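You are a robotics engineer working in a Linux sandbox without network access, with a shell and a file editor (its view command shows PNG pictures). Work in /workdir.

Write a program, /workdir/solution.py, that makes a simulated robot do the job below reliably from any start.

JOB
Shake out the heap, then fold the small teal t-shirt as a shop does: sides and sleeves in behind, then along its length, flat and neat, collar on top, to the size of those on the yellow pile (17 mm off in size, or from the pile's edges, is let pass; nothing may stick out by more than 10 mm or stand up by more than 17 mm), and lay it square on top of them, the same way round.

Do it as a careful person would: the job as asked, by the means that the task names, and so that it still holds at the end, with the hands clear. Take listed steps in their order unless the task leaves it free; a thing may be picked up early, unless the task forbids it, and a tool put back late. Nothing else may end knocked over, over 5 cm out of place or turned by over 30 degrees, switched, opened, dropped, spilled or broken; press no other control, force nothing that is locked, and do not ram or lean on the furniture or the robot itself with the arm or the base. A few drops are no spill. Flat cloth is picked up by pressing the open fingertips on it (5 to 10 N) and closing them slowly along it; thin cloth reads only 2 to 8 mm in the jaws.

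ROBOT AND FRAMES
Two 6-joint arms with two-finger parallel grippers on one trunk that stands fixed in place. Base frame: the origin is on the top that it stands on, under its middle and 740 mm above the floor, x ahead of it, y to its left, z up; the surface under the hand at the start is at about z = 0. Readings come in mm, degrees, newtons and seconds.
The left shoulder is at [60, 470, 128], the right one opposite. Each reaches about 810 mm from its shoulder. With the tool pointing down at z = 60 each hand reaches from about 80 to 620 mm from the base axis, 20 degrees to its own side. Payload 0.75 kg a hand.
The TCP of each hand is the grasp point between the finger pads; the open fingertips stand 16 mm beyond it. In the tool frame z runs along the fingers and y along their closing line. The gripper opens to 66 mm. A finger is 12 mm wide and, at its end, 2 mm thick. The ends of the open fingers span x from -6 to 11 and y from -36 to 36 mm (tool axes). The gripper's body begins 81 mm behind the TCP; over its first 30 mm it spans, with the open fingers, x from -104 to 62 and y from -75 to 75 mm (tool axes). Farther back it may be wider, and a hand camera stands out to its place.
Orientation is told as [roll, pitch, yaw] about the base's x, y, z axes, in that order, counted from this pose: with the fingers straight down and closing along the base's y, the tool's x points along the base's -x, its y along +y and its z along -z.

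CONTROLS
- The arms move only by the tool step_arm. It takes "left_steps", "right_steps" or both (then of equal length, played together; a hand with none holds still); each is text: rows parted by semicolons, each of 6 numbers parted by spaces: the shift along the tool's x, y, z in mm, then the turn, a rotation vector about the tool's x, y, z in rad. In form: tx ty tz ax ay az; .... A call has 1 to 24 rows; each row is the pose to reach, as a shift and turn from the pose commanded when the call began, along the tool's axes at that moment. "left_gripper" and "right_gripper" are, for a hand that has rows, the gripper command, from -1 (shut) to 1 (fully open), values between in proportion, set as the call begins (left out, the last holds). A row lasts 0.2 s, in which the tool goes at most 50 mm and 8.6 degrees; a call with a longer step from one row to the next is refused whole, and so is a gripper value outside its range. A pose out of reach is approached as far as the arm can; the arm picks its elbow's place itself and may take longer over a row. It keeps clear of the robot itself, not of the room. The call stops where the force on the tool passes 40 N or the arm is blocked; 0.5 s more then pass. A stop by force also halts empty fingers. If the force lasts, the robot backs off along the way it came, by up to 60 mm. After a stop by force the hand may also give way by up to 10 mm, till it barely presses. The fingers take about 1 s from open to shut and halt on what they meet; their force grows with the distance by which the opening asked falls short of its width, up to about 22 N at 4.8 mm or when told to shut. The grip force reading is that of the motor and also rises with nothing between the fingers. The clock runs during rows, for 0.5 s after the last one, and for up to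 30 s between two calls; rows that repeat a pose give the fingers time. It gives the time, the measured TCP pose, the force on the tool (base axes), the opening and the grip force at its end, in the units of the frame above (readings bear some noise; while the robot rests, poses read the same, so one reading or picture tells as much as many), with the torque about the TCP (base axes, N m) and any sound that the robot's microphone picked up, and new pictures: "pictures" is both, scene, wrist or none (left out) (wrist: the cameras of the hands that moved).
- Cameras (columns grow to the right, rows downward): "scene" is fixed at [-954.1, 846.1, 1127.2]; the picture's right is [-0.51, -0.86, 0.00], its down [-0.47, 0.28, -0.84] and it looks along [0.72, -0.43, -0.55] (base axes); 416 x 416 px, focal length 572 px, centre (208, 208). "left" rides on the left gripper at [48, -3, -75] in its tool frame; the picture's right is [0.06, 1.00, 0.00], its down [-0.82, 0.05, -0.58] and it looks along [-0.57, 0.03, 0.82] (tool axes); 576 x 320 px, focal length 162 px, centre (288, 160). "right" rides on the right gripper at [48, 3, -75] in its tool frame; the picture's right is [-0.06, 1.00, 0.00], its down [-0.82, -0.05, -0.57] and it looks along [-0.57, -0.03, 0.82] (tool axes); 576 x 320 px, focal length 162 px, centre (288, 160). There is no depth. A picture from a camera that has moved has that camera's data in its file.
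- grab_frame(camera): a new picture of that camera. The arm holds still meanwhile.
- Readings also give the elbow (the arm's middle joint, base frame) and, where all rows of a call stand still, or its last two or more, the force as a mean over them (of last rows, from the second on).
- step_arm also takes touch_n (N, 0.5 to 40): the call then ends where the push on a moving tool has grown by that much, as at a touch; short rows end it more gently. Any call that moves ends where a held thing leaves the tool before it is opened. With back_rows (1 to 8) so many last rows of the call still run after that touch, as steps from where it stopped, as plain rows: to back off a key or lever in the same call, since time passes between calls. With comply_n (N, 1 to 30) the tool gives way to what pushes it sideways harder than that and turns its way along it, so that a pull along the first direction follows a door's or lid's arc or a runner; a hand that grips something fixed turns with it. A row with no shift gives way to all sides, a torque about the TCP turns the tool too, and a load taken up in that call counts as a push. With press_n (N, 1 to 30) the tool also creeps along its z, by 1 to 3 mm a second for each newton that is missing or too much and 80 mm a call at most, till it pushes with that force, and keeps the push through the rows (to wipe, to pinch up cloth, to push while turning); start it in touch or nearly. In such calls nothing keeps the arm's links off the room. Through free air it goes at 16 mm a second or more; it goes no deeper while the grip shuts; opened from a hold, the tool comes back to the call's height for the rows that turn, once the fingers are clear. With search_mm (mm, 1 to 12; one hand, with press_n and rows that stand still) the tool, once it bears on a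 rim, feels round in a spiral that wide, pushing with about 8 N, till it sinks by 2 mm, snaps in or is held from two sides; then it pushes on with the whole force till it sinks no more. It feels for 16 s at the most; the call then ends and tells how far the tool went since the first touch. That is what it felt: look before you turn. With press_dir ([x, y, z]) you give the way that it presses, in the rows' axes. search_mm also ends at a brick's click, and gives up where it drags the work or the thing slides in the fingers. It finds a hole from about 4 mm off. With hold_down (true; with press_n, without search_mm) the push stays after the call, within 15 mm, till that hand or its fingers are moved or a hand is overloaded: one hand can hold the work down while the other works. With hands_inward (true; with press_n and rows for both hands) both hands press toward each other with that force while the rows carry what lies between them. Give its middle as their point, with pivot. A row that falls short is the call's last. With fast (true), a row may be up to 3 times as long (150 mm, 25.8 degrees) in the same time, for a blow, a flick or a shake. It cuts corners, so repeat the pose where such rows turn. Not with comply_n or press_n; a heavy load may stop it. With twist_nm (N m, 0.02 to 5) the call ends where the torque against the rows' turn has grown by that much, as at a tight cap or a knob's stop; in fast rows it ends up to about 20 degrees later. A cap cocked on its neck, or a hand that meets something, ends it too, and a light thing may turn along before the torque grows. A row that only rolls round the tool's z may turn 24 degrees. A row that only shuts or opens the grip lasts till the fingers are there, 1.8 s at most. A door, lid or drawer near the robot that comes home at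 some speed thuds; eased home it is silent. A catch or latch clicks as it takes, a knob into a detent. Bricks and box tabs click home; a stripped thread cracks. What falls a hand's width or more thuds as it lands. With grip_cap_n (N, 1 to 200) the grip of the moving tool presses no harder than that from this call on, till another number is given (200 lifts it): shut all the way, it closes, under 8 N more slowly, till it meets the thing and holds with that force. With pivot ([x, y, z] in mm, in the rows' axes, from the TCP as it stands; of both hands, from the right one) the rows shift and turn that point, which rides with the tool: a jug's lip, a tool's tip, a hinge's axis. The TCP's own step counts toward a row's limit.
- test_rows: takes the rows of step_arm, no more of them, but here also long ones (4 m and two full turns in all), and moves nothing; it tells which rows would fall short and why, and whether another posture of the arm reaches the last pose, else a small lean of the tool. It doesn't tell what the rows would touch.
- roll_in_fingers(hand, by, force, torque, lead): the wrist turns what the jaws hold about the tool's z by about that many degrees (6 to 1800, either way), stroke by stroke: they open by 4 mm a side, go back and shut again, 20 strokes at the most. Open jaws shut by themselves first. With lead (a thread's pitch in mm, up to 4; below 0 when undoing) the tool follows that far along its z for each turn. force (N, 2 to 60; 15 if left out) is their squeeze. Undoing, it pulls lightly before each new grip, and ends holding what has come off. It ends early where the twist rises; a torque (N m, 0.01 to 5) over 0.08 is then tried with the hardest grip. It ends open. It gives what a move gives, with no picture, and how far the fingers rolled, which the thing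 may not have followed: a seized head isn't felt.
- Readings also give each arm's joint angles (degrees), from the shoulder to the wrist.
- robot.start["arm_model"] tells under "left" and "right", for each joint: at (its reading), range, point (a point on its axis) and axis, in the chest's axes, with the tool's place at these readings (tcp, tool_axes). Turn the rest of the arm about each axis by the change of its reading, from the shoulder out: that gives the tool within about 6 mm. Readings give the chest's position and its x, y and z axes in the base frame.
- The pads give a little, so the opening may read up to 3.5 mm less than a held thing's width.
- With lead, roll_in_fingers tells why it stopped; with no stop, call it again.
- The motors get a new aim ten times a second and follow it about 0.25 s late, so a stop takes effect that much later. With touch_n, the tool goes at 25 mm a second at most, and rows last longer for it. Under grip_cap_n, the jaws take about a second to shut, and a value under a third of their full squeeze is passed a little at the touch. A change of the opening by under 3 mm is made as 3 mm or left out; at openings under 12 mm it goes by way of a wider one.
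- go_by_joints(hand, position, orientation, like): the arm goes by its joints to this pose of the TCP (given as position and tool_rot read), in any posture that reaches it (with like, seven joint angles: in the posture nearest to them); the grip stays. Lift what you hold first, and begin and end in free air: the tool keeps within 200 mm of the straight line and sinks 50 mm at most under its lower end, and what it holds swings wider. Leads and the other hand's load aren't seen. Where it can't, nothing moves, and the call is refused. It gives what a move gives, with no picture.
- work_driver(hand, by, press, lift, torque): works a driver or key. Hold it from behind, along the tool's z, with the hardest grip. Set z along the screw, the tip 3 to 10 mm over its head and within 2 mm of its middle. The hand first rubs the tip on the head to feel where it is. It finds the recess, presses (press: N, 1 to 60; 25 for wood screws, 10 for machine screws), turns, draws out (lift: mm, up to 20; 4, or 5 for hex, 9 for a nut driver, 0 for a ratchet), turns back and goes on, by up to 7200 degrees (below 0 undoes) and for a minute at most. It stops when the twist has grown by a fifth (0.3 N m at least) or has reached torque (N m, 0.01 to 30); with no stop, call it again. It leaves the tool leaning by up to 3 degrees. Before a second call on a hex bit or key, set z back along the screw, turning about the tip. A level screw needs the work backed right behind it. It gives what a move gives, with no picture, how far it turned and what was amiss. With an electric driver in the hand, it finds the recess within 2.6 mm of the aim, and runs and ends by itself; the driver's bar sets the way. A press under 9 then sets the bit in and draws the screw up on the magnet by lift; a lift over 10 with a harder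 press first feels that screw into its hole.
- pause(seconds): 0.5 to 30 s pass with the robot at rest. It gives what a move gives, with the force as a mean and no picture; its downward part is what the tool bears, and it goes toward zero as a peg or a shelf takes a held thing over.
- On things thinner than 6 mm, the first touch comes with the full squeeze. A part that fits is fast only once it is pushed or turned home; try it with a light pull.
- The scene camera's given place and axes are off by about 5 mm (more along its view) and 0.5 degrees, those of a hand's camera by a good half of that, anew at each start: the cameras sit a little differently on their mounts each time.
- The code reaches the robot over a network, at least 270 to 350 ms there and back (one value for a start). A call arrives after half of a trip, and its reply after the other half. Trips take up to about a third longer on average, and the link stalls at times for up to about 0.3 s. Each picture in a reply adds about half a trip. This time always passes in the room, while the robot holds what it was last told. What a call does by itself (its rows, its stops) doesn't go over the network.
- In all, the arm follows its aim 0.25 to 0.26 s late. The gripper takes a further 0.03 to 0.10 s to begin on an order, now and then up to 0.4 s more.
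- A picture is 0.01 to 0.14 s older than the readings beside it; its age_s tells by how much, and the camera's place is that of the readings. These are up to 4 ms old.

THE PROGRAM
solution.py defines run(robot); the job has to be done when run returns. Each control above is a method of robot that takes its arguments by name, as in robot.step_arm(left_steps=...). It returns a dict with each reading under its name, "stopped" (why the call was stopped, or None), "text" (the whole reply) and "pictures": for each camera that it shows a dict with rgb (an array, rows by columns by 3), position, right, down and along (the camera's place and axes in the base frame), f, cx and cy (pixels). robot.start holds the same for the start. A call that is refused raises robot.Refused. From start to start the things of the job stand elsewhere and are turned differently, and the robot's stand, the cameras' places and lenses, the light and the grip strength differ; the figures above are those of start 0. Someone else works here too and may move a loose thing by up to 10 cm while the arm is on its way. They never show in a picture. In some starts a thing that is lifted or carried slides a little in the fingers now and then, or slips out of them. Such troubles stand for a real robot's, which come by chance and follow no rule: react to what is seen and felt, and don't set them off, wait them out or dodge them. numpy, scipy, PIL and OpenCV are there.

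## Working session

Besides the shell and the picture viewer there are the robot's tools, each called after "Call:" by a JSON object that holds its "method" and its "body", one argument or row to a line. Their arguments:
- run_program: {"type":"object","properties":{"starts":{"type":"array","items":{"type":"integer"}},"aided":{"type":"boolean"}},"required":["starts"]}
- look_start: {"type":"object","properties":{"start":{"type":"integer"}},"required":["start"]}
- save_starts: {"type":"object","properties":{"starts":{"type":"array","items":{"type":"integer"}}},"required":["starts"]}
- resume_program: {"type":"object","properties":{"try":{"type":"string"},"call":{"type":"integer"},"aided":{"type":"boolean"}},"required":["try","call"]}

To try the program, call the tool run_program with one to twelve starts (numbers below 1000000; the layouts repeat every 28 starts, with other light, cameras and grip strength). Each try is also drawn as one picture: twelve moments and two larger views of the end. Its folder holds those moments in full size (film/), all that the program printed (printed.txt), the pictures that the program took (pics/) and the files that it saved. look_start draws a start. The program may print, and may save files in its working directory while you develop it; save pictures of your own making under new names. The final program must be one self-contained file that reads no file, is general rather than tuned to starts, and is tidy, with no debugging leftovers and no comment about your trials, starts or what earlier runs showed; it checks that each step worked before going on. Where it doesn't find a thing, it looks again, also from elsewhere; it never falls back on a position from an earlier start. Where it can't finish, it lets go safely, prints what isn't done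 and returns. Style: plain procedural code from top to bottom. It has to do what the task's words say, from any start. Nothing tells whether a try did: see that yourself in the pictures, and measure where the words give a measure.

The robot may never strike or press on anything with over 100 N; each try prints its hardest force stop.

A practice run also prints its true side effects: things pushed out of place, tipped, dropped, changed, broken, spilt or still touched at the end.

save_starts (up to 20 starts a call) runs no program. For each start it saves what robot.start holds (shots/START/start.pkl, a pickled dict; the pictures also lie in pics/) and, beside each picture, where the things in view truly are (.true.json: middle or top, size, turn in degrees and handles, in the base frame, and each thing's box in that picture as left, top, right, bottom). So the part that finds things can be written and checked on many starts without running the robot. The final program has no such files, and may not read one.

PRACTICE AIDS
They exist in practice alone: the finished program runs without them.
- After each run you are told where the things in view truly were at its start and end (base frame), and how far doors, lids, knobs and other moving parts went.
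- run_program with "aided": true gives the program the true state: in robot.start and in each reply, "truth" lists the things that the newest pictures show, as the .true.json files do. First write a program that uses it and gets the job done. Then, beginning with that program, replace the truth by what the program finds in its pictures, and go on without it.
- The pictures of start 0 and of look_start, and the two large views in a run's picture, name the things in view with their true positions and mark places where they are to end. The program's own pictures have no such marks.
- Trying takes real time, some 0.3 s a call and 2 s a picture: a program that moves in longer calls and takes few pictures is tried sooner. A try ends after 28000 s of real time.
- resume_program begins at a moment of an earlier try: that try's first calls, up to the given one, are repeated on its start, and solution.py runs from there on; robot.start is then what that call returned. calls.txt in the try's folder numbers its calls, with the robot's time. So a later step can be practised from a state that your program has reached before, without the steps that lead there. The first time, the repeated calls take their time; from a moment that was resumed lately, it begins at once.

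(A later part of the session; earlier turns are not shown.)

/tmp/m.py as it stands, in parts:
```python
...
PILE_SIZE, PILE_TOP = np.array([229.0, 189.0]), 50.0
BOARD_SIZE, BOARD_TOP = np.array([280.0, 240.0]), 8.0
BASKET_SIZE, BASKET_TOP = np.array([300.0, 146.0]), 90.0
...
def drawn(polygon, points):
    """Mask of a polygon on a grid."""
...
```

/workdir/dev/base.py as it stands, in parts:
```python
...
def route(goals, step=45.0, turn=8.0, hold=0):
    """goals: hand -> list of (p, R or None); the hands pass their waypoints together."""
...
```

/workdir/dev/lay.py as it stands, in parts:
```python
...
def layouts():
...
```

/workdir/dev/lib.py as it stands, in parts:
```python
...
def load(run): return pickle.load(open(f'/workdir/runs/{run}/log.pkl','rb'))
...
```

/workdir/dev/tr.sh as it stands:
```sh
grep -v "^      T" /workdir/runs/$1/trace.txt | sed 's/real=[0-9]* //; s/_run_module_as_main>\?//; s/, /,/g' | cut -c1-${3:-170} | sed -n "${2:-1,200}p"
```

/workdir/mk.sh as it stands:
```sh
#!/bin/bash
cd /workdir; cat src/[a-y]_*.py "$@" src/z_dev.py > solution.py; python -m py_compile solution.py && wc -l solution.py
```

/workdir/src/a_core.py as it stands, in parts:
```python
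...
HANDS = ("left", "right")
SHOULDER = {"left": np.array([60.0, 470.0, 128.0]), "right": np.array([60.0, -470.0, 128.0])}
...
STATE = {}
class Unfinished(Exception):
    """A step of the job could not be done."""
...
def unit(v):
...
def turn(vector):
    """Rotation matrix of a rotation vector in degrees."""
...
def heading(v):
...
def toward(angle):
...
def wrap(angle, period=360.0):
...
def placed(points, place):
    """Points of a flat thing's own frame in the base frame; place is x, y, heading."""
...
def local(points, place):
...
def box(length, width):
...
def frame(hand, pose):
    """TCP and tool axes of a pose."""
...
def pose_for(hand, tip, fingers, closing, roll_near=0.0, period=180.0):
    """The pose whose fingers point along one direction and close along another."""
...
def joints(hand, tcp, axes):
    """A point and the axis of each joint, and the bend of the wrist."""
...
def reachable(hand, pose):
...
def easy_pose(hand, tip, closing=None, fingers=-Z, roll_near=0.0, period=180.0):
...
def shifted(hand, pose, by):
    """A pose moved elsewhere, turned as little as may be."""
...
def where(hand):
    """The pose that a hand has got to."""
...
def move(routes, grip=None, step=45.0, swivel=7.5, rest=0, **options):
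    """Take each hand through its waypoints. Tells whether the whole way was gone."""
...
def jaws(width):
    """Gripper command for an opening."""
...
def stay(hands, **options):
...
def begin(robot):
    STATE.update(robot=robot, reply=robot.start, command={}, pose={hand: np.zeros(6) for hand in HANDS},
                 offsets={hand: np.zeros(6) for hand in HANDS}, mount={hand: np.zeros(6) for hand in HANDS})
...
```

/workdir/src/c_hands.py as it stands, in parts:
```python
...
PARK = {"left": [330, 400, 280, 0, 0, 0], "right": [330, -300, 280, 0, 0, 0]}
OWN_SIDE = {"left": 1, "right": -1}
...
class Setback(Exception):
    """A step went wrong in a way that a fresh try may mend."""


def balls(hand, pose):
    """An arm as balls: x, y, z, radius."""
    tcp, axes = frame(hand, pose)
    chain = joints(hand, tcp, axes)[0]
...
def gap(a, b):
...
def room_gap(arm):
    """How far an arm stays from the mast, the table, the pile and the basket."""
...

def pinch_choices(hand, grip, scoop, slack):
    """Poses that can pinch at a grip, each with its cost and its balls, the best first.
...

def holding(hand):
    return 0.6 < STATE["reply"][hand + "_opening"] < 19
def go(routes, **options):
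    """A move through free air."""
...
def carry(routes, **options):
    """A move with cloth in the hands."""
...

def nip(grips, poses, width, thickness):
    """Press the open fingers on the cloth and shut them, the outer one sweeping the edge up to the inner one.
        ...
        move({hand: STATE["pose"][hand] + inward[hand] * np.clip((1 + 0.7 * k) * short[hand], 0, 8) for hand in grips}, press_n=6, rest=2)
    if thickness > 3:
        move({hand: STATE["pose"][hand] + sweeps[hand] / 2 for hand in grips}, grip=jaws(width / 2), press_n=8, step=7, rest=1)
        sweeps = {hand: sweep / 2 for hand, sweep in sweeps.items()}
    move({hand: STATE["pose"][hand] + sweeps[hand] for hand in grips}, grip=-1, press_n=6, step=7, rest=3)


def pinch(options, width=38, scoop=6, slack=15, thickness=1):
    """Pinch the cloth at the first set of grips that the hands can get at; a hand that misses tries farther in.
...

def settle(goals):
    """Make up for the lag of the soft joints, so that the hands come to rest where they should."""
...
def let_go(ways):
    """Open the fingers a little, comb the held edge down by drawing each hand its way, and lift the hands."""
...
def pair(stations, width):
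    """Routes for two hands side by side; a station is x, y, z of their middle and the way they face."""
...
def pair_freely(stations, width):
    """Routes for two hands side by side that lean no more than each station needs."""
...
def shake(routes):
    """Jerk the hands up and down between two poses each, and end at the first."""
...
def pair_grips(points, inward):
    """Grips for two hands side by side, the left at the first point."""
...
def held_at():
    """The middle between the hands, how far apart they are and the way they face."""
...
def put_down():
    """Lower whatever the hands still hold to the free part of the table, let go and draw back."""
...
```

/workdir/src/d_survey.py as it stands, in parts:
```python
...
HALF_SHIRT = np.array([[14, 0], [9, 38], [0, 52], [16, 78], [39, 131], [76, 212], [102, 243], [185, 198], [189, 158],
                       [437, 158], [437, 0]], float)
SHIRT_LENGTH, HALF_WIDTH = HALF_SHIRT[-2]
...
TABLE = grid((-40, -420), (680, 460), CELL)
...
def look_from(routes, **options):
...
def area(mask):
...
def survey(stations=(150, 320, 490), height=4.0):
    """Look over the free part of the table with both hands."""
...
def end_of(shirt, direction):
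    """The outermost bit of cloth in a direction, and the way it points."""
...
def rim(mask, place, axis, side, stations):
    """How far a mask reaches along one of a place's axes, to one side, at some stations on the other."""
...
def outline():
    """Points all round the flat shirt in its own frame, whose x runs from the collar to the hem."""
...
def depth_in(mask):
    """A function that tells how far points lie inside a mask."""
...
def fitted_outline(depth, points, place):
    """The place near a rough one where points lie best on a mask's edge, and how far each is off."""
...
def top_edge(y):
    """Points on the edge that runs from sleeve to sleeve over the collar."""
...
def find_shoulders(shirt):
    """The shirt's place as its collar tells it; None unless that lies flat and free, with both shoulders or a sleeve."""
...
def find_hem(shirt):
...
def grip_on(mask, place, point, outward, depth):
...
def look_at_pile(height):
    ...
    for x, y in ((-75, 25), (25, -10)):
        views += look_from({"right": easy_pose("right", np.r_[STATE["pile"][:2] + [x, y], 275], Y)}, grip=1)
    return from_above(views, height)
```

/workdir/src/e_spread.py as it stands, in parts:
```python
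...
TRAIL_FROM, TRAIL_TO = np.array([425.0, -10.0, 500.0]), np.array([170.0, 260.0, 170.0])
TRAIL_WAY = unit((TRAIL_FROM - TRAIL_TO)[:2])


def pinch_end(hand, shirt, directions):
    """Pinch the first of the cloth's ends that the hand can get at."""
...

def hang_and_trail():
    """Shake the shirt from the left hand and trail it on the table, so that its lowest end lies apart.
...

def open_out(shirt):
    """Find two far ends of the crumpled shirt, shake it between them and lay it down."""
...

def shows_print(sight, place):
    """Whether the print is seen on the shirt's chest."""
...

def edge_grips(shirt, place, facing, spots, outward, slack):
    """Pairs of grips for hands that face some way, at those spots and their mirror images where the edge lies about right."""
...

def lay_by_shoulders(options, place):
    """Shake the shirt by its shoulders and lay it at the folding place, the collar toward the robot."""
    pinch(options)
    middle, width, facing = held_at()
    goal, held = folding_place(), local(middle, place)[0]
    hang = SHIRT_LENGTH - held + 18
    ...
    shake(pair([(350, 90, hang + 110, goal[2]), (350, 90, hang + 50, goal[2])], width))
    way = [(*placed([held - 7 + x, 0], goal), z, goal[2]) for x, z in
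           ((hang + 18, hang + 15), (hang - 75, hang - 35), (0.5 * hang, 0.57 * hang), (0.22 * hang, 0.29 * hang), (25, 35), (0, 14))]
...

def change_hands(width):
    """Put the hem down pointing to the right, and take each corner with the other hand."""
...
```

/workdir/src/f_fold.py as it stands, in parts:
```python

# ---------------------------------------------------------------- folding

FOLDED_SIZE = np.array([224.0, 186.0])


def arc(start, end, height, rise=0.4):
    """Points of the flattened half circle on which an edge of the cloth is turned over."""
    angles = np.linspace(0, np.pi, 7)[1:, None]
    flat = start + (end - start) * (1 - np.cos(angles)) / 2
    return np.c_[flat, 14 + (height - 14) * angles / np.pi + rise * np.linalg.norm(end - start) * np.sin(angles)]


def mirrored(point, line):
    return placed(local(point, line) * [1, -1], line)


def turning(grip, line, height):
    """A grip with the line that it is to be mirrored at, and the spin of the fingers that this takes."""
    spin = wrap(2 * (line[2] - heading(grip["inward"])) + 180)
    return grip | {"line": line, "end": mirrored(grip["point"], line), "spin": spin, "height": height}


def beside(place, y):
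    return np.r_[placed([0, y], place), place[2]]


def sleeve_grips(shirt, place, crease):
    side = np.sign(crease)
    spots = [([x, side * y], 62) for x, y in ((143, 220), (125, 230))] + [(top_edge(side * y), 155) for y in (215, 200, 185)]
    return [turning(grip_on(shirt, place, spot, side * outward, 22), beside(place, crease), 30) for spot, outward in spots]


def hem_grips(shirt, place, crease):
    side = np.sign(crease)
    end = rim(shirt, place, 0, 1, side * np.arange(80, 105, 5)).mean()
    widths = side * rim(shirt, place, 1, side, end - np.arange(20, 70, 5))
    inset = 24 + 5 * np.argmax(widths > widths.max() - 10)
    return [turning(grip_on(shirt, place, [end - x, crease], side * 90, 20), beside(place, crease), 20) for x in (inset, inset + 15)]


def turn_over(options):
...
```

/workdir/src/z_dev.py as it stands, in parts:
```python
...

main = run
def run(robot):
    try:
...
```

```bash
cd /workdir; cp -r src /tmp/src_ctx9; python - <<'EOF'
import re
def sub(path, old, new, count=1):
    s=open(path).read()
    assert s.count(old)>=1, (path, old[:60])
    open(path,'w').write(s.replace(old,new,count))
def cut(path, start, end, new):
    s=open(path).read()
    i=s.index(start); j=s.index(end,i) if end else len(s)
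    open(path,'w').write(s[:i]+new+s[j:])
c='src/c_hands.py'
sub(c,'''    """A step went wrong in a way that a fresh try may mend."""
''','''    """A step went wrong in a way that a fresh try may mend."""


class Missed(Setback):
    """The fingers shut without cloth; the shirt still lies much as it did."""
''')
cut(c,'def pinch_choices','def holding','''def on_board(points, margin):
    return (np.abs(local(points, STATE["pile"])) < BOARD_SIZE / 2 + margin).all(-1)


def pinch_choices(hand, grip, scoop, slack):
    """Poses that can pinch at a grip, each with its cost and its balls, the best first.

    The finger outside the cloth's edge must be the lower one, so that it gets all layers.
    Close to its shoulder an arm is too stiff to press gently.
    """
    if np.linalg.norm(grip["point"] - SHOULDER[hand][:2]) < 235:
        return []
    swing = [heading(grip.get(key, grip["point"]) - SHOULDER[hand][:2]) for key in ("point", "end")]
    choices, spin = [], grip.get("spin", 0) + swing[0] - swing[1]
    for swivel in np.unique([0, -slack, slack, -slack / 2, slack / 2]):
        inward = np.r_[toward(heading(grip["inward"]) + swivel), 0]
        for sense in grip.get("senses", (1, -1)):
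            for lean in range(-45, 46, 9):
                for cant in grip.get("cants", (2, 6, 14, 22, 30)):
                    fingers = turn(inward * lean) @ turn(np.cross(inward, Z) * cant) @ -Z
                    pose = pose_for(hand, np.r_[grip["point"] - 10 * inward[:2], 0], fingers, sense * inward, 0.0, 360.0)
                    rolls = np.abs([pose[5], pose[5] - spin])
                    if rolls.max() < 155 and reachable(hand, pose) and joints(hand, *frame(hand, pose))[1] > 24:
                        arm = balls(hand, pose)
                        cost = abs(swivel) / 10 + (lean / 20) ** 2 + abs(cant - scoop) / 8 + (cant < 5) + rolls.mean() / 100
                        if room_gap(arm) > 8:
                            choices.append((cost, pose, arm))
    return sorted(choices, key=lambda choice: choice[0])


def pinch_poses(grips, scoop=6, slack=15):
    """Poses for the grips of one or two hands that keep them apart, or None."""
    choices = [pinch_choices(hand, grip, scoop, slack)[:80] for hand, grip in grips.items()]
    if len(choices) == 1:
        teams = [(choice,) for choice in choices[0]]
    else:
        teams = sorted(((a, b) for a in choices[0] for b in choices[1]), key=lambda team: team[0][0] + team[1][0])
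    for team in teams:
        if len(team) == 1 or gap(team[0][2], team[1][2]) > 20:
            return {hand: choice[1] for hand, choice in zip(grips, team)}
    return None


''')
sub(c,'def nip(grips, poses, width, thickness):','def nip(grips, poses, width):')
cut(c,'    if thickness > 3:','    move({hand: STATE["pose"][hand] + sweeps[hand] for hand in grips}, grip=-1','')
cut(c,'def pinch(options','def settle','''def pinch(options, width=38, scoop=6, slack=15):
    """Pinch the cloth at the first set of grips that the hands can get at, if possible beside the board.

    A grip is the point where the fingers are to meet and the way from the cloth's edge inward.
    After a miss the fingers reach farther in.
    """
    def meets_board(grips):
        return any(on_board([grip["point"], grip["point"] - (width + 5) * grip["inward"]], 8).any() for grip in grips.values())

    for grips in sorted(options, key=meets_board):
        poses = pinch_poses(grips, scoop, slack)
        if poses:
            break
    else:
        raise Setback("the hands cannot get at the cloth")
    farther = 5 * min(STATE["misses"], 2)
    grips = {hand: grip | {"point": grip["point"] + farther * grip["inward"]} for hand, grip in grips.items()}
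    idle = {hand: PARK[hand] for hand in HANDS if hand not in grips and not holding(hand)}
    go({hand: shifted(hand, pose, Z * 130) for hand, pose in poses.items()} | idle, grip=jaws(width + farther))
    nip(grips, poses, width + farther)
    if not all(holding(hand) for hand in grips):
        say("MISSED", *[hand for hand in grips if not holding(hand)])
        STATE["misses"] += 1
        let_go({hand: -15 * grip["inward"] for hand, grip in grips.items()})
        raise Missed("the fingers caught no cloth")
    STATE["misses"] = 0
    return grips


''')
sub('src/a_core.py','STATE.update(robot=robot, reply=robot.start, command={},','STATE.update(robot=robot, reply=robot.start, misses=0, command={},')
d='src/d_survey.py'
sub(d,'''np.r_[STATE["pile"][:2] + [x, y], 275], Y)}''','''np.r_[STATE["pile"][:2] + [x, y], 275], Y, roll_near=60)}''')

e='src/e_spread.py'
cut(e,'def pinch_end','def hang_and_trail','''def end_grip(shirt, direction):
    tip, outward = end_of(shirt, direction)
    return {"point": tip - 28 * outward, "inward": -outward}


def pinch_end(hand, shirt, directions):
    """Pinch the first of the cloth's ends that the hand can get at."""
    pinch([{hand: end_grip(shirt, direction)} for direction in directions], width=48, slack=40)


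''')
cut(e,'def open_out','def shows_print','''def lay_between(width):
    """Shake the shirt between the hands and lay it down so that what hung lowest lies toward the robot."""
    shake(pair([(300, 100, 470, 0), (300, 100, 390, 0)], width))
    way = [(*placed([x, 0], OPEN_PLACE), z, OPEN_PLACE[2]) for x, z in ((-350, 370), (-230, 260), (-110, 140), (0, 30))]
    carry(pair(way[:1], width), rest=2)
    carry(pair(way[1:], width), step=35)
    let_go(dict.fromkeys(HANDS, np.zeros(2)))


def open_out(shirt, first=()):
    """Find two far ends of the crumpled shirt and lay it down between them. Some ends may be named to begin with."""
    points = TABLE[shirt]
    directions = sorted((toward(angle) for angle in range(0, 360, 20)),
                        key=lambda d: points.mean(0) @ d - (points @ d).max())
    pinch_end("left", shirt, [*first, *directions])
    lengths = [0.0]
    while True:
        shirt, length = hang_and_trail()
        say("length", length)
        lengths.append(length)
        if length > 470 or min(lengths[-2:]) > 435 or len(lengths) > 5:
            break
        carry({"left": shifted("left", STATE["pose"]["left"], [-20, 20, -125])})
        let_go({"left": np.zeros(2)})
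        pinch_end("left", shirt, [TRAIL_WAY])
    pinch_end("right", shirt, [TRAIL_WAY])
    lay_between(min(length - 65, 400))


def lay_by_sleeves(shirt):
    """Take a shirt that lies folded from a sleeve to a corner of the hem by both sleeves, which frees the hem."""
    across = max((toward(OPEN_PLACE[2] + angle) for angle in (45, 135)), key=lambda d: np.ptp(TABLE[shirt] @ d))
    pinch([{hand: end_grip(shirt, side * across) for hand, side in OWN_SIDE.items()}], width=48, slack=40)
    middle, width, facing = held_at()
    carry({hand: shifted(hand, STATE["pose"][hand], Z * 150) for hand in HANDS})
    lay_between(min(width + 5, 400))


def folding_place():
    """Where the shirt is to lie: clear of the pile and, if the basket allows, with room for a finger beside the board."""
    place = np.array([145.0, 140.0, -20.0])
    while True:
        finger, cuff = placed([[63, -222], [152, 238]], place)
        on_pile = (np.abs(local(placed(outline(), place), STATE["pile"])) < PILE_SIZE / 2 + 12).all(1).any()
        if not on_pile and not (on_board(finger, 15) and local(cuff, STATE["basket"])[1] < -BASKET_SIZE[1] / 2 - 55):
            return place
        place[1] += 3


''')
sub(e,'TRAIL_WAY = unit((TRAIL_FROM - TRAIL_TO)[:2])\n','TRAIL_WAY = unit((TRAIL_FROM - TRAIL_TO)[:2])\nOPEN_PLACE = np.array([550.0, 65.0, -10.0])\n')
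cut(e,'def edge_grips','def lay_by_shoulders','''def edge_grips(shirt, place, facing, spots, outward, astray, slack):
    """Grips for hands that face some way, at the first of some spots and its mirror image where the edge lies about right."""
    depth, left = depth_in(shirt), np.sign(toward(facing) @ toward(place[2]))
    for spot in spots:
        points = np.array([grip_on(shirt, place, spot * [1, side], outward, 22)["point"] for side in (left, -left)])
        grips = pair_grips(points, -toward(place[2] + outward))
        off = np.abs(local(points - 22 * grips["left"]["inward"], place)[:, 0] - spot[0]).max()
        if abs(wrap(facing)) < 105 and off < astray and depth(points).min() > 13 and pinch_poses(grips, slack=slack):
            return grips
    return None


def shoulder_hold(shirt, place):
    spots = top_edge(np.array([155, 140, 125, 110]))
    return edge_grips(shirt, place, place[2], spots, 180, 20, 15) or edge_grips(shirt, place, place[2], spots, 180, 36, 15)


def hem_hold(shirt, place, facing):
    return edge_grips(shirt, place, facing, np.array([[SHIRT_LENGTH, y] for y in (135, 120, 105)]), 0, 25, 40)


''')
sub(e,'def lay_by_shoulders(options, place):','def lay_by_shoulders(grips, place):')
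sub(e,'''toward the robot."""
    pinch(options)
    middle, width, facing = held_at()
    goal, held''','''toward the robot."""
    pinch([grips])
    middle, width, facing = held_at()
    goal, held''')
sub(e,'[held - 7 + x, 0]','[held - 17 + x, 0]')
cut(e,'def change_hands',None,'''def lay_by_hem(grips):
    """Shake the shirt by its hem and lay it at the folding place, the collar toward the robot."""
    pinch([grips], slack=40)
    middle, width, facing = held_at()
    carry(pair([(*(middle + [300, 80]) / 2, 200, facing), (300, 80, 400, facing / 2)], width))
    shake(pair([(300, 80, 510, 0), (300, 80, 450, 0)], width))
    goal = folding_place()
    way = [(*placed([x, 0], goal), z, goal[2]) for x, z in ((-15, 460), (-15, 430), (130, 290), (285, 140), (390, 42), (425, 20))]
    carry(pair(way[:1], width), rest=4)
    carry(pair(way[1:], width), step=35)
    let_go(dict.fromkeys(HANDS, 18 * toward(goal[2])))


def lies_ready(sight, place, leeway):
    """The shirt's exact place if it lies flat and face down where it can be folded, else None.

    The sleeves and the hem's corners end up inside, so they may be less exact.
    """
    points = outline()
    points = points[(np.abs(points[:, 1]) < 120) | (points[:, 0] > 230)]
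    place, errors = fitted_outline(depth_in(sight["shirt"]), points, place)
    allowed = leeway * np.where(np.linalg.norm(np.abs(points) - HALF_SHIRT[-2], axis=1) < 45, 24, 14)
    sleeves = min((side * rim(sight["shirt"], place, 1, side, np.arange(70, 180, 5))).max() for side in (1, -1))
    astray = place - folding_place()
    say("ready?", place, "astray", astray, "err", (errors - allowed).max(), "at", points[np.argmax(errors - allowed)], "sleeves", sleeves, "print", area(sight["print"]))
    if (errors > allowed).any() or sleeves < 220 - 28 * leeway or shows_print(sight, place):
        return None
    return place if np.linalg.norm(astray[:2]) < 35 and abs(wrap(astray[2])) < 9 else None


def find_shirt(shirt):
    """The shirt's place as told by its collar and by its hem, each None unless it lies free."""
    collar, hem = find_shoulders(shirt), find_hem(shirt)
    if collar is None and hem is not None and np.abs(rim(shirt, hem, 0, -1, [-50, 50])).max() < 30:
        collar = hem
    return collar, hem


def lay_better(sight, collar, hem, before):
    """Take the best hold that the shirt offers and lay it anew; before names the holds so far. Returns this one's name.

    A shirt taken by the hem that points to the robot comes down on its other face. One that lies face up
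    otherwise is turned over by opening it out from the sleeve on the right.
    """
    shirt = sight["shirt"]
    face_up = [place for place in (hem, collar) if place is not None and shows_print(sight, place)]
    by_shoulders = None if collar is None else shoulder_hold(shirt, collar)
    by_hem, turning = (None if hem is None else hem_hold(shirt, hem, hem[2] + way) for way in (0, 180))
    if face_up and not turning or len(before) > 5 and "ends" not in before[-5:]:
        open_out(shirt, [toward(place[2] - 100) for place in face_up])
        return "ends"
    if by_shoulders and not face_up and not (by_hem and before[-2:] == ["shoulders"] * 2):
        lay_by_shoulders(by_shoulders, collar)
        return "shoulders"
    if by_hem or turning:
        lay_by_hem(turning or by_hem)
        return "hem"
    if before[-1:] == ["ends"] and area(sight["print"]) < 300:
        lay_by_sleeves(shirt)
        return "sleeves"
    open_out(sight["footprint"], [toward(-135)] if before[-1:] == ["ends"] else [])
    return "ends"


def spread():
    """Work on the shirt until it lies ready to be folded. Returns its mask and its place."""
    holds, leeway = [], 1.0
    for _ in range(20):
        sight = survey()
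        collar, hem = find_shirt(sight["shirt"])
        place = None if collar is None or not holds else lies_ready(sight, collar, leeway)
        if place is not None:
            return sight["shirt"], place
        if collar is not None and hem is not None and not shows_print(sight, collar):
            leeway = min(leeway + 0.15, 1.6)
        try:
            holds.append(lay_better(sight, collar, hem, holds))
        except Setback as setback:
            say("SETBACK", setback)
            holds.append("failed")
            put_down()
    raise Unfinished("the shirt would not lie flat")
''')

f='src/f_fold.py'
open(f,'w').write('''
# ---------------------------------------------------------------- folding

# The sides are folded in a little farther at the hem, where they creep out again when the packet is moved.
TOP_WIDTH, HEM_WIDTH = 180.0, 166.0
TOP_ZONE, HEM_ZONE = np.arange(50, 200, 6.0), np.arange(330, 420, 6.0)
STRIP_STATIONS = (190, 450)


def arc(start, end, height):
    """Points of the flattened half circle on which an edge of the cloth is turned over."""
    angles = np.linspace(0, np.pi, 7)[1:, None]
    flat = start + (end - start) * (1 - np.cos(angles)) / 2
    return np.c_[flat, 14 + (height - 14) * angles / np.pi + (20 + 0.3 * np.linalg.norm(end - start)) * np.sin(angles)]


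def mirrored(point, line):
    return placed(local(point, line) * [1, -1], line)


def turning(grip, place, crease, height):
    """A grip with the line that it is to be mirrored at, and the spin of the fingers that this takes."""
    line = np.r_[placed([0, crease], place), place[2]]
    spin = wrap(2 * (line[2] - heading(grip["inward"])) + 180)
    return grip | {"line": line, "end": mirrored(grip["point"], line), "spin": spin, "height": height}


def sleeve_grips(shirt, place, crease):
    """Grips on a sleeve: on its cuff, or else on its upper edge."""
    side, depth = np.sign(crease), depth_in(shirt)
    spots = [([x, side * y], 62) for x, y in ((150, 217), (130, 228))] + [(top_edge(side * y), 155) for y in (210, 195, 180, 165)]
    grips = [grip_on(shirt, place, spot, side * outward, 22) for spot, outward in spots]
    return [turning(grip, place, crease, 30) for grip in grips
            if depth(grip["point"][None])[0] > 12 and side * local(grip["point"], place)[1] > 145]


def hem_grips(shirt, place, crease, insets, height):
    """Grips on the shirt's side near the hem."""
    side = np.sign(crease)
    end = rim(shirt, place, 0, 1, side * np.arange(55, 80, 5)).mean()
    widths = side * rim(shirt, place, 1, side, end - np.arange(20, 70, 5))
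    end -= 5 * np.argmax(widths > widths.max() - 10)
    return [turning(grip_on(shirt, place, [end - x, crease], side * 90, 20), place, crease, height) for x in insets]


def turn_over(options):
    """Pinch an edge of the cloth and turn it over. The fingers end pointing back along it.

    Returns the stroke with which each hand can comb the edge flat.
    """
    grips = pinch(options, slack=10)
    routes, ways = {}, {}
    for hand, grip in grips.items():
        route, ways[hand] = [where(hand)], toward(heading(grip["inward"]) + grip["spin"])
        axes, trailing = frame(hand, route[0])[1], unit(np.r_[-0.58 * ways[hand], -1])
        for k, tip in enumerate(arc(route[0][:2], mirrored(grip["held"], grip["line"]), grip["height"]), 1):
            spun = turn(Z * grip["spin"] * k / 6) @ axes
            route.append(easy_pose(hand, tip, spun[:, 1], unit(axes[:, 2] * (6 - k) + trailing * k), route[-1][5], 360.0))
        routes[hand] = route[1:]
    carry(routes, step=25, rest=1)
    settle({hand: route[-1] for hand, route in routes.items()})
    return {hand: 25 * way for hand, way in ways.items()}


def crease_of(shirt, place, side, zone):
    """How far a long edge lies from the shirt's middle in some zone."""
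    return np.percentile(side * rim(shirt, place, 1, side, zone), 65)


def middle_line(shirt, place):
    """The shirt's place with its axis from the middle of the collar to the middle of the lower body."""
    collar = fitted_outline(depth_in(shirt), top_edge(np.arange(-110, 111, 4.0)), place)[0][:2]
    stations = np.arange(300, 385, 5.0)
    waist = placed([stations.mean(), np.mean([rim(shirt, place, 1, side, stations) for side in (1, -1)])], place)
    return np.r_[collar, heading(waist - collar)]


def fold_right(shirt, place):
    """Turn the right side over with a hand at the sleeve and a hand at the hem. Returns the new mask."""
    sleeves = sleeve_grips(shirt, place, -TOP_WIDTH / 2 - 6)
    hems = hem_grips(shirt, place, -HEM_WIDTH / 2 - 3, (24, 39), 22)
    strokes = turn_over([{"left": sleeve, "right": hem} for sleeve in sleeves for hem in hems])
    peek()
    let_go(strokes)
    shirt = survey(STRIP_STATIONS)["shirt"]
    say("right", rim(shirt, place, 1, -1, np.arange(50, 431, 38)).astype(int))
    if not all(62 < crease_of(shirt, place, -1, zone) < 112 for zone in (TOP_ZONE, HEM_ZONE)):
        raise Setback("the right side did not fold in straight")
    return shirt


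def left_crease(place, zone):
    """Where the left edge lies in some zone, as the right hand sees it while the left one holds on."""
    lookout = easy_pose("right", np.r_[placed([335, -105], place), 280], toward(place[2]), roll_near=-30)
    shirt = from_above(look_from({"right": lookout}, grip=1), 7)["shirt"]
    say("left seen", rim(shirt, place, 1, 1, np.arange(50, 431, 38)).astype(int), "hand", local(where("left")[:2], place))
    return crease_of(shirt, place, 1, zone)


def fold_left(shirt, place):
    """Turn the left side over by its sleeve, since only one hand reaches it. Returns the new mask.

    The hem lags behind the sleeve, so the sleeve is first drawn too far, then lifted back and laid anew.
    """
    top = np.clip(TOP_WIDTH - crease_of(shirt, place, -1, TOP_ZONE), 78, 102)
    hem = np.clip(HEM_WIDTH - crease_of(shirt, place, -1, HEM_ZONE), 72, 94)
    say("aims", top, hem)
    inward = np.r_[toward(place[2] - 90), 0]
    strokes = turn_over([{"left": grip} for grip in sleeve_grips(shirt, place, hem - 26)])
    for _ in range(2):
        wide = left_crease(place, HEM_ZONE) - hem
        if wide < 5:
            break
        carry({"left": shifted("left", STATE["pose"]["left"], min(1.8 * wide, 30) * inward)}, step=20, rest=1)
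    for _ in range(3):
        wide = np.clip(left_crease(place, TOP_ZONE) - top, -45, 20)
        if abs(wide) < 4:
            break
        end = shifted("left", where("left"), 2 * wide * inward + (30 - where("left")[2]) * Z)
        lifts = [shifted("left", end, z * Z - back * inward) for back, z in ((10, 45), (60, 70), (20, 40)) if wide < 0]
        carry({"left": lifts + [end]}, step=22, rest=1)
        settle({"left": end})
    let_go(strokes)
    shirt = survey(STRIP_STATIONS)["shirt"]
    say("left", rim(shirt, place, 1, 1, np.arange(50, 431, 38)).astype(int))
    say("right", rim(shirt, place, 1, -1, np.arange(50, 431, 38)).astype(int))
    return shirt


def tuck_hem(shirt, place):
    """Turn the wider side in once more near the hem if the strip is too wide there. Returns the new mask."""
    creases = {hand: crease_of(shirt, place, side, HEM_ZONE) for hand, side in OWN_SIDE.items()}
    excess, hand = sum(creases.values()) - HEM_WIDTH, max(creases, key=creases.get)
    if excess > 20:
        crease = OWN_SIDE[hand] * (creases[hand] - excess - 14)
        let_go(turn_over([{hand: grip} for grip in hem_grips(shirt, place, crease, (40, 55), 28)]))
        shirt = survey(STRIP_STATIONS)["shirt"]
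        say("tucked", rim(shirt, place, 1, 1, np.arange(50, 431, 38)).astype(int), rim(shirt, place, 1, -1, np.arange(50, 431, 38)).astype(int))
    stations = np.arange(50, 420, 10.0)
    widths = rim(shirt, place, 1, 1, stations) - rim(shirt, place, 1, -1, stations)
    if not (160 < np.percentile(widths, 85) < 215 and np.percentile(widths, 10) > 135):
        raise Setback("the sides did not fold in to the pile's width")
    return shirt


def end_grips(mask, place, size, depth, insets, **extra):
    """Pairs of grips near the corners of a strip's near end."""
    near_end = np.arange(30, 75, 5) - size[0] / 2
    left, right = (np.median(rim(mask, place, 1, side, near_end)) for side in (1, -1))
    options = []
    for inset in insets:
        points = np.array([grip_on(mask, place, [0, y], 180, depth)["point"] for y in (left - inset, right + inset)])
        options.append({hand: grip | extra for hand, grip in pair_grips(points, toward(place[2])).items()})
    return options


def fold_length(strip, place):
    """Roll the shoulders over to the hem, which brings the front up. Returns the packet's mask."""
    place, size = fitted_box(strip, place)
    say("strip", place, size)
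    grips = pinch(end_grips(strip, place, size, 32, (20, 15, 10)), width=50)
    middle, width, facing = held_at()
    line = np.r_[placed([10, 0], place), place[2] + 90]
    end = mirrored(np.mean([grip["held"] for grip in grips.values()], axis=0), line)
    say("top held", local(middle, place), width, facing - place[2], "end", local(end, place))
    routes = pair(np.c_[arc(middle, end, 32), np.linspace(facing, 2 * place[2] - facing, 6)], width)
    carry(routes, step=30, rest=1)
    settle({hand: route[-1] for hand, route in routes.items()})
    peek()
    let_go(dict.fromkeys(HANDS, 25 * toward(place[2])))
    sight = survey((350, 500), 14)
    size = fitted_box(sight["shirt"], place)[1]
    say("folded", size, "print", area(sight["print"]))
    if not (185 < size[0] < 250 and 160 < size[1] < 220):
        raise Setback("the packet is not of the pile's size")
    return sight["shirt"]


def stack(packet, place):
    """Take the packet by its fold and draw it onto the pile from the collar end.

    Its far end trails on the table all the way, since the sides would swing open if it hung free.
    """
    go({"left": PARK["left"]})
    pile, pile_size = fitted_box(look_at_pile(PILE_TOP - 8)["pile"], STATE["pile"])
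    STATE["pile"] = pile
    place, size = fitted_box(packet, place)
    say("piled", pile, pile_size, "packet", place, size)
    pinch(end_grips(packet, place, size, 24, (24, 18, 12), cants=(10, 14, 6)), width=44, scoop=10)
    middle, width, facing = held_at()
    held = local(middle, place)
    say("held", held, width, facing - place[2])
    way = [(*placed(held + [x, 0], place), z, facing) for x, z in ((8, 60), (30, 130))]
    way += [(*placed([x, y + held[1]], pile), z, pile[2] + wrap(facing - place[2])) for x, y, z in
            ((160, 170, 130), (132, 0, 130), (60, 0, 140), (-10, 0, 130), (-60, 0, PILE_TOP + 45), (-98, 0, PILE_TOP + 28))]
    routes = pair_freely(way, width)
    carry({hand: route[:4] for hand, route in routes.items()}, step=25)
    peek()
    carry({hand: route[4:] for hand, route in routes.items()}, step=20, rest=1)
    settle({hand: route[-1] for hand, route in routes.items()})
    peek()
    let_go(dict.fromkeys(HANDS, -22 * toward(pile[2])))
    go({"left": [easy_pose("left", [250, 50, 250], roll_near=STATE["pose"]["left"][5]), PARK["left"]]})


def pat(spots, closing, height):
    """Press the cloth down with the right hand's open fingers at some spots."""
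    for spot in spots:
        pose = easy_pose("right", np.r_[spot, height + 55], closing, roll_near=STATE["pose"]["right"][5] / 2)
        go({"right": pose}, grip=jaws(36))
        go({"right": shifted("right", pose, -40 * Z)}, step=20)
        stay(["right"], press_n=7, rest=5)
        go({"right": pose})
''')
open('src/g_run.py','w').write('''

# ---------------------------------------------------------------- the job

def retried(step, shirt, place):
    """Do a step of the folding; if the fingers miss the cloth, look again and try anew."""
    for _ in range(3):
        try:
            return step(shirt, place)
        except Missed:
            shirt = survey(height=14 if step is stack else 4)["shirt"]
    raise Setback("the fingers kept missing the cloth")


def finish():
    """Pat the shirt flat on the pile and check how it lies."""
    pile = STATE["pile"]
    laid, size = fitted_box(look_at_pile(PILE_TOP + 18)["shirt"], pile)
    say("laid", local(laid[:2], pile), laid[2] - pile[2], size)
    close_ups()
    pat(placed([[-80, 62], [-80, -62], [-10, 0]], laid), toward(laid[2]), PILE_TOP + 20)
    laid, size = fitted_box(look_at_pile(PILE_TOP + 18)["shirt"], pile)
    say("patted", local(laid[:2], pile), laid[2] - pile[2], size)
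    go(PARK)


def do_job():
    learn_the_room()
    say("pile", STATE["pile"], "basket", STATE["basket"])
    for _ in range(4):
        shirt, place = spread()
        place = middle_line(shirt, place)
        say("READY", place)
        try:
            for step in (fold_right, fold_left, tuck_hem, fold_length, stack):
                shirt = retried(step, shirt, place)
            return finish()
        except Setback as setback:
            say("SETBACK", setback)
            failure = setback
            put_down()
    raise failure


def run(robot):
    begin(robot)
    try:
        do_job()
    except (Unfinished, Setback, robot.Refused) as reason:
        say("UNFINISHED", reason, traceback.format_exc())
        print("The shirt is not folded and stacked:", reason)
        try:
            put_down()
        except (Unfinished, robot.Refused):
            stay(HANDS, grip=jaws(30))
''')
sub('src/z_dev.py','main = run\n','''def peek():
    stay(HANDS, pictures="both")

def close_ups():
    for x, y, c in ((-60, 30, Y), (90, 0, Y)):
        look_from({"right": easy_pose("right", np.r_[STATE["pile"][:2] + [x, y], 215], c, roll_near=60)}, grip=1)

STATE["cap"], STATE["realcap"] = 640, 6600
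main = run
''')
EOF
cat > dev/dryF.py <<'EOF'
import os
LAY=np.load('/workdir/dev/layouts.npy')[int(os.environ.get("LAY","0"))]
PILE=LAY[:3].copy()
OFF=np.array(eval(os.environ.get("OFF","[0,0,0]")),float)
def learn_the_room():
    STATE["cap"] = 9999
    STATE["pile"] = PILE.copy(); STATE["basket"]=LAY[3:].copy()
    go({"left": easy_pose("left", [330, 230, 320], Y), "right": PARK["right"]})
CNT={}
def from_above(views,height=0):
    import inspect
    names=[f.function for f in inspect.stack()]
    AX=folding_place()+OFF; SH=np.vstack([HALF_SHIRT,HALF_SHIRT[::-1]*[1,-1]])
    if "look_at_pile" in names: P=placed(box(212,180),PILE)
    elif "fold_length" in names: P=placed(box(212,180)+[335,0],AX)
    elif "left_crease" in names:
        CNT["c"]=CNT.get("c",0)+1
        P=placed(np.clip(SH,[0,-90],[999,[99,88,50,96,90][min(CNT["c"]-1,4)]]),AX)
    elif "tuck_hem" in names: P=placed(np.clip(SH,[0,-90],[999,90]),AX)
    elif "fold_left" in names: P=placed(np.clip(SH,[0,-90],[999,105]),AX)
    elif "fold_right" in names: P=placed(np.clip(SH,[0,-90],[999,999]),AX)
    elif "hang_and_trail" in names: P=placed(box(330,80),np.array([320,100,-46]))
    else:
        CNT["s"]=k=CNT.get("s",0)+1
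        if not os.environ.get("FULL"): k+=4
        O=OPEN_PLACE
        P=[0,box(190,130)+[170,160],
           placed([[20,220],[15,-215],[-100,-165],[-220,-175],[-230,-20],[-160,120]],O),
           placed([[20,225],[20,-225],[-30,-225],[-40,-158],[-320,-158],[-320,158],[-40,158],[-30,225]],O),
           placed(np.maximum(SH,[60,-999]),AX), placed(SH,AX+[30,-22,12]), placed(SH,AX)][min(k,6)]
    m=drawn(P, TABLE)>0
    return {"shirt":m,"footprint":m,"pile":m,"print":m&False}
EOF
cat > dev/dryall.sh <<'EOF'
cd /workdir; rm -rf /tmp/dry; mkdir -p /tmp/dry
seq 0 ${2:-1} 27 | OMP_NUM_THREADS=1 xargs -P $(nproc) -I{} sh -c 'LAY={} python dev/fake.py 015_start1 0 > "/tmp/dry/o_{}.txt" 2>&1'
for k in $(seq 0 ${2:-1} 27); do f=/tmp/dry/o_$k.txt; echo "$k $(grep -m1 READY "$f") $(grep -h '!!gaps' "$f" | sed 's/ t=.*!!gaps/ /; s/^\[[0-9]*\] //; s/.*>\([a-z_]*>[a-z_]*\)/\1/' | tr '\n' ';' | cut -c1-${1:-200}) $(grep -h '^   !!' "$f" | cut -c7-90 | head -3 | tr '\n' ';') $(grep -h 'Error\|UNFIN\|SETBACK' "$f" | head -1)"; done
EOF
nproc; ./mk.sh dev/dryF.py && time FULL=1 LAY=17 python dev/fake.py 015_start1 0 | grep -v ">nip\|survey\|let_go" | cut -c1-170 | sed 's/do_job>//; s/real=[0-9]* //; s/F\[[-0-9, ]*\] o[0-9.]* g[0-9]*//g'
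```

```text
2
1533 solution.py
[1] dry>learn_the_room t=1.8 l:[330, 230, 320, 0, 0, -42]  r:[330, -300, 280, 0, 0, 0]  
pile [135.0, -251.0, -9.0] basket [362.0, 511.0, -9.0]
shoulders [161.5, 84.1, 87.7] 16.5
shoulders [202.9, 83.9, 94.9] 30.799999237060547
shoulders [56.7, 113.6, 65.5] 31.700000762939453
[5] spread>lay_better>open_out>pinch_end>pinch t=10.8 l:[90, 110, 130, -4, 5, -40]  r:[330, -300, 280, 0, 0, 0]  
   !! {'left mast': (array([76., 96., 21.]), 17)}
[10] spread>lay_better>open_out>hang_and_trail t=19.2 l:[97, 117, 154, -4, 5, -40]  
[11] spread>lay_better>open_out>hang_and_trail>shake t=22.4 l:[380, 80, 553, 72, 0, 0]  
[12] spread>lay_better>open_out>hang_and_trail>shake t=26.0 l:[380, 80, 553, 72, 0, 0]  
[13] spread>lay_better>open_out>hang_and_trail t=27.8 l:[425, -10, 503, 78, 0, 0]  
[14] spread>lay_better>open_out>hang_and_trail t=32.0 l:[170, 260, 173, 0, 0, 0]  
[15] spread>lay_better>open_out>hang_and_trail t=34.4 r:[260, -40, 260, 3, 0, 65]  
[16] spread>lay_better>open_out>hang_and_trail t=36.4 r:[420, -10, 260, 30, 0, 48]  
length 479.0
[17] spread>lay_better>open_out>pinch_end>pinch t=38.4 r:[423, -5, 130, 16, 5, 6]  
[22] spread>lay_better>open_out>lay_between>shake t=48.4 l:[300, 300, 473, 24, 0, 52]  r:[300, -101, 473, 45, 0, -25]  
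[23] spread>lay_better>open_out>lay_between>shake t=52.0 l:[300, 300, 473, 24, 0, 52]  r:[300, -101, 473, 45, 0, -25]  
[24] spread>lay_better>open_out>lay_between t=54.2 l:[240, 323, 373, 0, 0, 61]  r:[170, -72, 373, 15, 0, -5]  
[25] spread>lay_better>open_out>lay_between t=58.0 l:[585, 262, 33, 0, 0, 78]  r:[515, -133, 33, 0, 0, -43]  
shoulders [343.2, 134.3, -30.9] 4.099999904632568
shoulders [373.6, 176.1, -45.4] 4.800000190734863
shoulders [346.5, 140.8, -31.5] 4.300000190734863
[32] spread>lay_better>lay_by_sleeves>pinch t=74.0 l:[595, 263, 133, 9, -9, 19]  r:[319, -58, 133, 6, -2, -71]  
[37] spread>lay_better>lay_by_sleeves t=82.4 l:[588, 255, 154, 12, -9, 18]  r:[327, -51, 154, 6, -2, -71]  
[38] spread>lay_better>lay_by_sleeves>lay_between>shake t=85.2 l:[300, 300, 473, 24, 0, 52]  r:[300, -101, 473, 45, 0, -25]  
[39] spread>lay_better>lay_by_sleeves>lay_between>shake t=88.8 l:[300, 300, 473, 24, 0, 52]  r:[300, -101, 473, 45, 0, -25]  
[40] spread>lay_better>lay_by_sleeves>lay_between t=91.0 l:[240, 322, 373, 0, 0, 61]  r:[170, -72, 373, 15, 0, -5]  
[41] spread>lay_better>lay_by_sleeves>lay_between t=94.8 l:[585, 262, 33, 0, 0, 78]  r:[515, -133, 33, 0, 0, -43]  
shoulders [597.7, 151.5, -181.3] 10.5
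shoulders [233.3, 19.0, 13.9] 14.399999618530273
shoulders [555.8, -94.7, 157.3] 9.5
hem [236.0, 120.0, 168.0] 1.0 0.8 1.9
[48] spread>lay_better>lay_by_hem>pinch t=110.0 l:[270, 255, 133, 5, 4, 54]  r:[223, -12, 133, 1, -6, -10]  
[53] spread>lay_better>lay_by_hem t=119.4 l:[312, 214, 403, 12, 0, 49]  r:[288, -55, 403, 33, 0, -20]  
[54] spread>lay_better>lay_by_hem>shake t=121.2 l:[300, 215, 513, 45, 0, 34]  r:[300, -56, 513, 60, 0, -16]  
[55] spread>lay_better>lay_by_hem>shake t=124.8 l:[300, 215, 513, 45, 0, 34]  r:[300, -56, 513, 60, 0, -16]  
[56] spread>lay_better>lay_by_hem t=127.6 l:[177, 272, 463, 21, 0, 49]  r:[84, 18, 463, 48, 0, 12]  
[57] spread>lay_better>lay_by_hem t=132.6 l:[591, 121, 23, 18, 0, 76]  r:[498, -133, 23, 0, 0, -32]  
shoulders [147.5, 7.1, -12.6] 6.699999809265137
shoulders [143.3, -42.6, -1.2] 5.5
shoulders [260.2, 280.7, -38.4] 5.800000190734863
hem [548.0, -12.0, 340.0] 1.0 0.9 2.7
[64] spread>lay_better>lay_by_hem>pinch t=148.2 l:[592, 128, 133, 27, -21, 32]  r:[499, -134, 133, 6, 5, -32]  
[69] spread>lay_better>lay_by_hem t=158.2 l:[323, 213, 403, 15, 0, 55]  r:[276, -54, 403, 33, 0, -15]  
[70] spread>lay_better>lay_by_hem>shake t=160.0 l:[300, 215, 513, 45, 0, 34]  r:[300, -56, 513, 60, 0, -16]  
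[71] spread>lay_better>lay_by_hem>shake t=163.6 l:[300, 215, 513, 45, 0, 34]  r:[300, -56, 513, 60, 0, -16]  
[72] spread>lay_better>lay_by_hem t=166.4 l:[177, 272, 463, 21, 0, 49]  r:[84, 18, 463, 48, 0, 12]  
[73] spread>lay_better>lay_by_hem t=171.4 l:[591, 122, 23, 18, 0, 76]  r:[498, -133, 23, 0, 0, -32]  
shoulders [174.1, 119.2, -8.3] 0.6000000238418579
shoulders [173.9, 119.3, -8.3] 0.6000000238418579
shoulders [174.0, 119.5, -8.2] 0.6000000238418579
hem [602.0, 54.0, 352.0] 1.0 0.8 2.1
ready? [175.4, 118.7, -8.1] astray [30.4, -21.3, 11.9] err -11.6 at [12.3, 12.7] sleeves 242.5 print 0.0
[80] spread>lay_better>lay_by_shoulders>pinch t=187.0 l:[258, 264, 133, 5, 4, 52]  r:[213, -44, 133, 1, -6, -12]  
[85] spread>lay_better>lay_by_shoulders t=197.4 l:[403, 236, 496, 48, 0, 69]  r:[297, -56, 496, 54, 0, -6]  
[86] spread>lay_better>lay_by_shoulders>shake t=198.4 l:[403, 236, 496, 48, 0, 69]  r:[297, -56, 496, 54, 0, -6]  
[87] spread>lay_better>lay_by_shoulders>shake t=202.0 l:[403, 236, 496, 48, 0, 69]  r:[297, -56, 496, 54, 0, -6]  
[88] spread>lay_better>lay_by_shoulders t=204.8 l:[627, 130, 401, 69, 0, 62]  r:[520, -163, 401, 48, 0, -26]  
[89] spread>lay_better>lay_by_shoulders t=209.4 l:[250, 267, 17, 0, 0, 63]  r:[143, -26, 17, 0, 0, 9]  
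shoulders [144.0, 141.0, -20.1] 0.5
shoulders [144.1, 140.8, -19.9] 0.5
shoulders [144.0, 140.9, -20.1] 0.6000000238418579
hem [548.0, -12.0, 340.0] 1.0 0.9 2.7
ready? [145.3, 140.2, -20.0] astray [0.3, 0.2, -0.0] err -14.0 at [26.2, -101.6] sleeves 242.6 print 0.0
READY [143.9, 140.6, -20.0]
[96] retried>fold_right>turn_over>pinch t=224.6 l:[155, -81, 133, 6, 6, 5]  r:[483, -142, 133, 5, 3, 58]  
[101] retried>fold_right>turn_over t=236.2 l:[234, 119, 33, 29, 9, -108]  r:[524, -30, 25, 21, -13, 61]  
[102] retried>fold_right>turn_over>settle t=237.4 l:[234, 118, 31, 29, 9, -108]  r:[524, -30, 23, 21, -13, 61]  
[103] retried>fold_right>peek t=238.4 l:[234, 118, 31, 29, 9, -108]  r:[524, -30, 23, 21, -13, 61]  
right [-91, -90, -91, -90, -91, -90, -91, -90, -91, -90, -91]
aims 89.0 74.5
[109] retried>fold_left>turn_over>pinch t=249.8 l:[350, 286, 133, -2, -6, 16]  r:[330, -301, 283, 0, 0, 0]  
[114] retried>fold_left>turn_over t=261.4 l:[241, -6, 33, -14, 6, -77]  
[115] retried>fold_left>turn_over>settle t=262.6 l:[241, -6, 31, -14, 6, -77]  
[116] retried>fold_left>left_crease t=265.2 r:[423, -74, 283, 24, 0, -21]  
left seen [100, 99, 98, 100, 99, 99, 99, 99, 98, 99, 99] hand [141.6, -104.5]
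[117] retried>fold_left t=266.6 l:[231, -34, 31, -9, 6, -78]  
[118] retried>fold_left>left_crease t=268.0 r:[423, -74, 283, 24, 0, -21]  
left seen [88, 87, 88, 89, 88, 87, 88, 89, 88, 89, 88] hand [141.6, -134.4]
[119] retried>fold_left t=269.4 l:[222, -59, 31, -3, 6, -79]  
[120] retried>fold_left>left_crease t=270.8 r:[423, -74, 283, 24, 0, -21]  
left seen [50, 51, 50, 51, 50, 50, 50, 51, 50, 51, 50] hand [141.6, -160.4]
[121] retried>fold_left t=274.6 l:[248, 13, 33, -2, 6, -74]  
[122] retried>fold_left>left_crease t=276.0 r:[423, -74, 283, 24, 0, -21]  
left seen [95, 96, 97, 96, 97, 95, 96, 96, 96, 96, 94] hand [141.2, -84.4]
[123] retried>fold_left t=277.2 l:[242, -2, 33, -2, 6, -75]  
[124] retried>fold_left>left_crease t=278.6 r:[423, -74, 283, 24, 0, -21]  
left seen [90, 89, 90, 91, 90, 91, 90, 91, 90, 91, 90] hand [140.9, -100.4]
left [105, 104, 105, 106, 105, 104, 105, 106, 105, 106, 105]
right [-91, -90, -91, -90, -91, -90, -91, -90, -91, -90, -91]
[130] retried>tuck_hem>turn_over>pinch t=290.4 l:[552, 95, 133, 22, 0, -16]  r:[330, -301, 283, 0, 0, 0]  
[135] retried>tuck_hem>turn_over t=299.4 l:[529, 33, 31, 23, 28, -23]  
[136] retried>tuck_hem>turn_over>settle t=300.6 l:[529, 33, 29, 23, 28, -23]  
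tucked [90, 89, 90, 91, 90, 91, 90, 91, 90, 91, 90] [-91, -90, -91, -90, -91, -90, -91, -90, -91, -90, -91]
strip [353.3, 64.2, -20.0] [432.4, 183.0]
[142] retried>fold_length>pinch t=313.4 l:[198, 196, 133, 23, -15, 42]  r:[152, 61, 133, 17, -9, 10]  
top held [-179.3, 0.1] 141.4 0.8 end [203.4, 0.2]
[147] retried>fold_length t=325.2 l:[569, 61, 35, 29, -30, 59]  r:[519, -72, 35, 13, 4, -28]  
[148] retried>fold_length>settle t=326.4 l:[569, 61, 33, 29, -30, 59]  r:[519, -72, 33, 13, 4, -28]  
[149] retried>fold_length>peek t=327.4 l:[569, 61, 33, 29, -30, 59]  r:[519, -72, 33, 13, 4, -28]  
folded [213.0, 182.1] print 0.0
[155] retried>stack t=339.2 l:[330, 400, 283, 0, 0, 0]  
[156] retried>stack>look_at_pile t=342.0 r:[60, -227, 278, -3, 0, 90]  
[157] retried>stack>look_at_pile t=343.8 r:[160, -262, 278, -6, 0, 64]  
piled [135.0, -251.0, -8.5] [214.3, 182.5] packet [460.0, 25.5, -20.3] [213.0, 182.1]
[158] retried>stack>pinch t=347.8 l:[397, 120, 133, 22, -19, 58]  r:[350, -6, 133, 20, -6, -11]  
held [-82.0, -0.1] 132.7 0.1
[163] retried>stack t=359.6 l:[275, -205, 133, 45, 0, 19]  r:[256, -337, 133, -3, 0, -47]  
[164] retried>stack>peek t=360.6 l:[275, -205, 133, 45, 0, 19]  r:[256, -337, 133, -3, 0, -47]  
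[165] retried>stack t=364.8 l:[47, -170, 81, 47, -14, 5]  r:[28, -303, 81, -16, 3, 19]  
[166] retried>stack>settle t=366.0 l:[48, -171, 79, 47, -14, 5]  r:[28, -302, 79, -16, 3, 19]  
[167] retried>stack>peek t=367.0 l:[48, -171, 79, 47, -14, 5]  r:[28, -302, 79, -16, 3, 19]  
[171] retried>stack t=375.4 l:[330, 400, 283, 0, 0, 0]  
[172] finish>look_at_pile t=379.0 r:[60, -227, 278, -3, 0, 90]  
[173] finish>look_at_pile t=380.8 r:[160, -262, 278, -6, 0, 64]  
laid [0.0, 0.0] -0.0 [214.3, 182.5]
[174] finish>close_ups t=382.6 r:[75, -222, 218, -3, 0, 87]  
[175] finish>close_ups t=384.6 r:[225, -252, 218, 0, 0, 53]  
[176] finish>pat t=387.8 r:[65, -179, 128, 0, 0, 8]  
[177] finish>pat t=389.0 r:[65, -179, 88, 0, 0, 8]  
[178] finish>pat t=391.0 r:[65, -179, 88, 0, 0, 8]  
[179] finish>pat t=392.0 r:[65, -179, 128, 0, 0, 8]  
[180] finish>pat t=393.4 r:[46, -301, 128, -21, 0, 12]  
[181] finish>pat t=394.6 r:[46, -301, 88, -21, 0, 12]  
[182] finish>pat t=396.6 r:[46, -301, 88, -21, 0, 12]  
[183] finish>pat t=397.6 r:[46, -301, 128, -21, 0, 12]  
[184] finish>pat t=399.0 r:[125, -250, 128, -6, 0, -8]  
[185] finish>pat t=400.2 r:[125, -250, 88, -6, 0, -8]  
[186] finish>pat t=402.2 r:[125, -250, 88, -6, 0, -8]  
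[187] finish>pat t=403.2 r:[125, -250, 128, -6, 0, -8]  
[188] finish>look_at_pile t=406.8 r:[60, -227, 278, -3, 0, 90]  
[189] finish>look_at_pile t=408.6 r:[160, -262, 278, -6, 0, 64]  
patted [0.0, 0.0] -0.0 [214.3, 182.5]
[190] dry>finish t=410.6 l:[330, 400, 283, 0, 0, 0]  r:[330, -301, 283, 0, 0, 0]  

real	0m20.075s
user	0m19.810s
sys	0m0.264s
```

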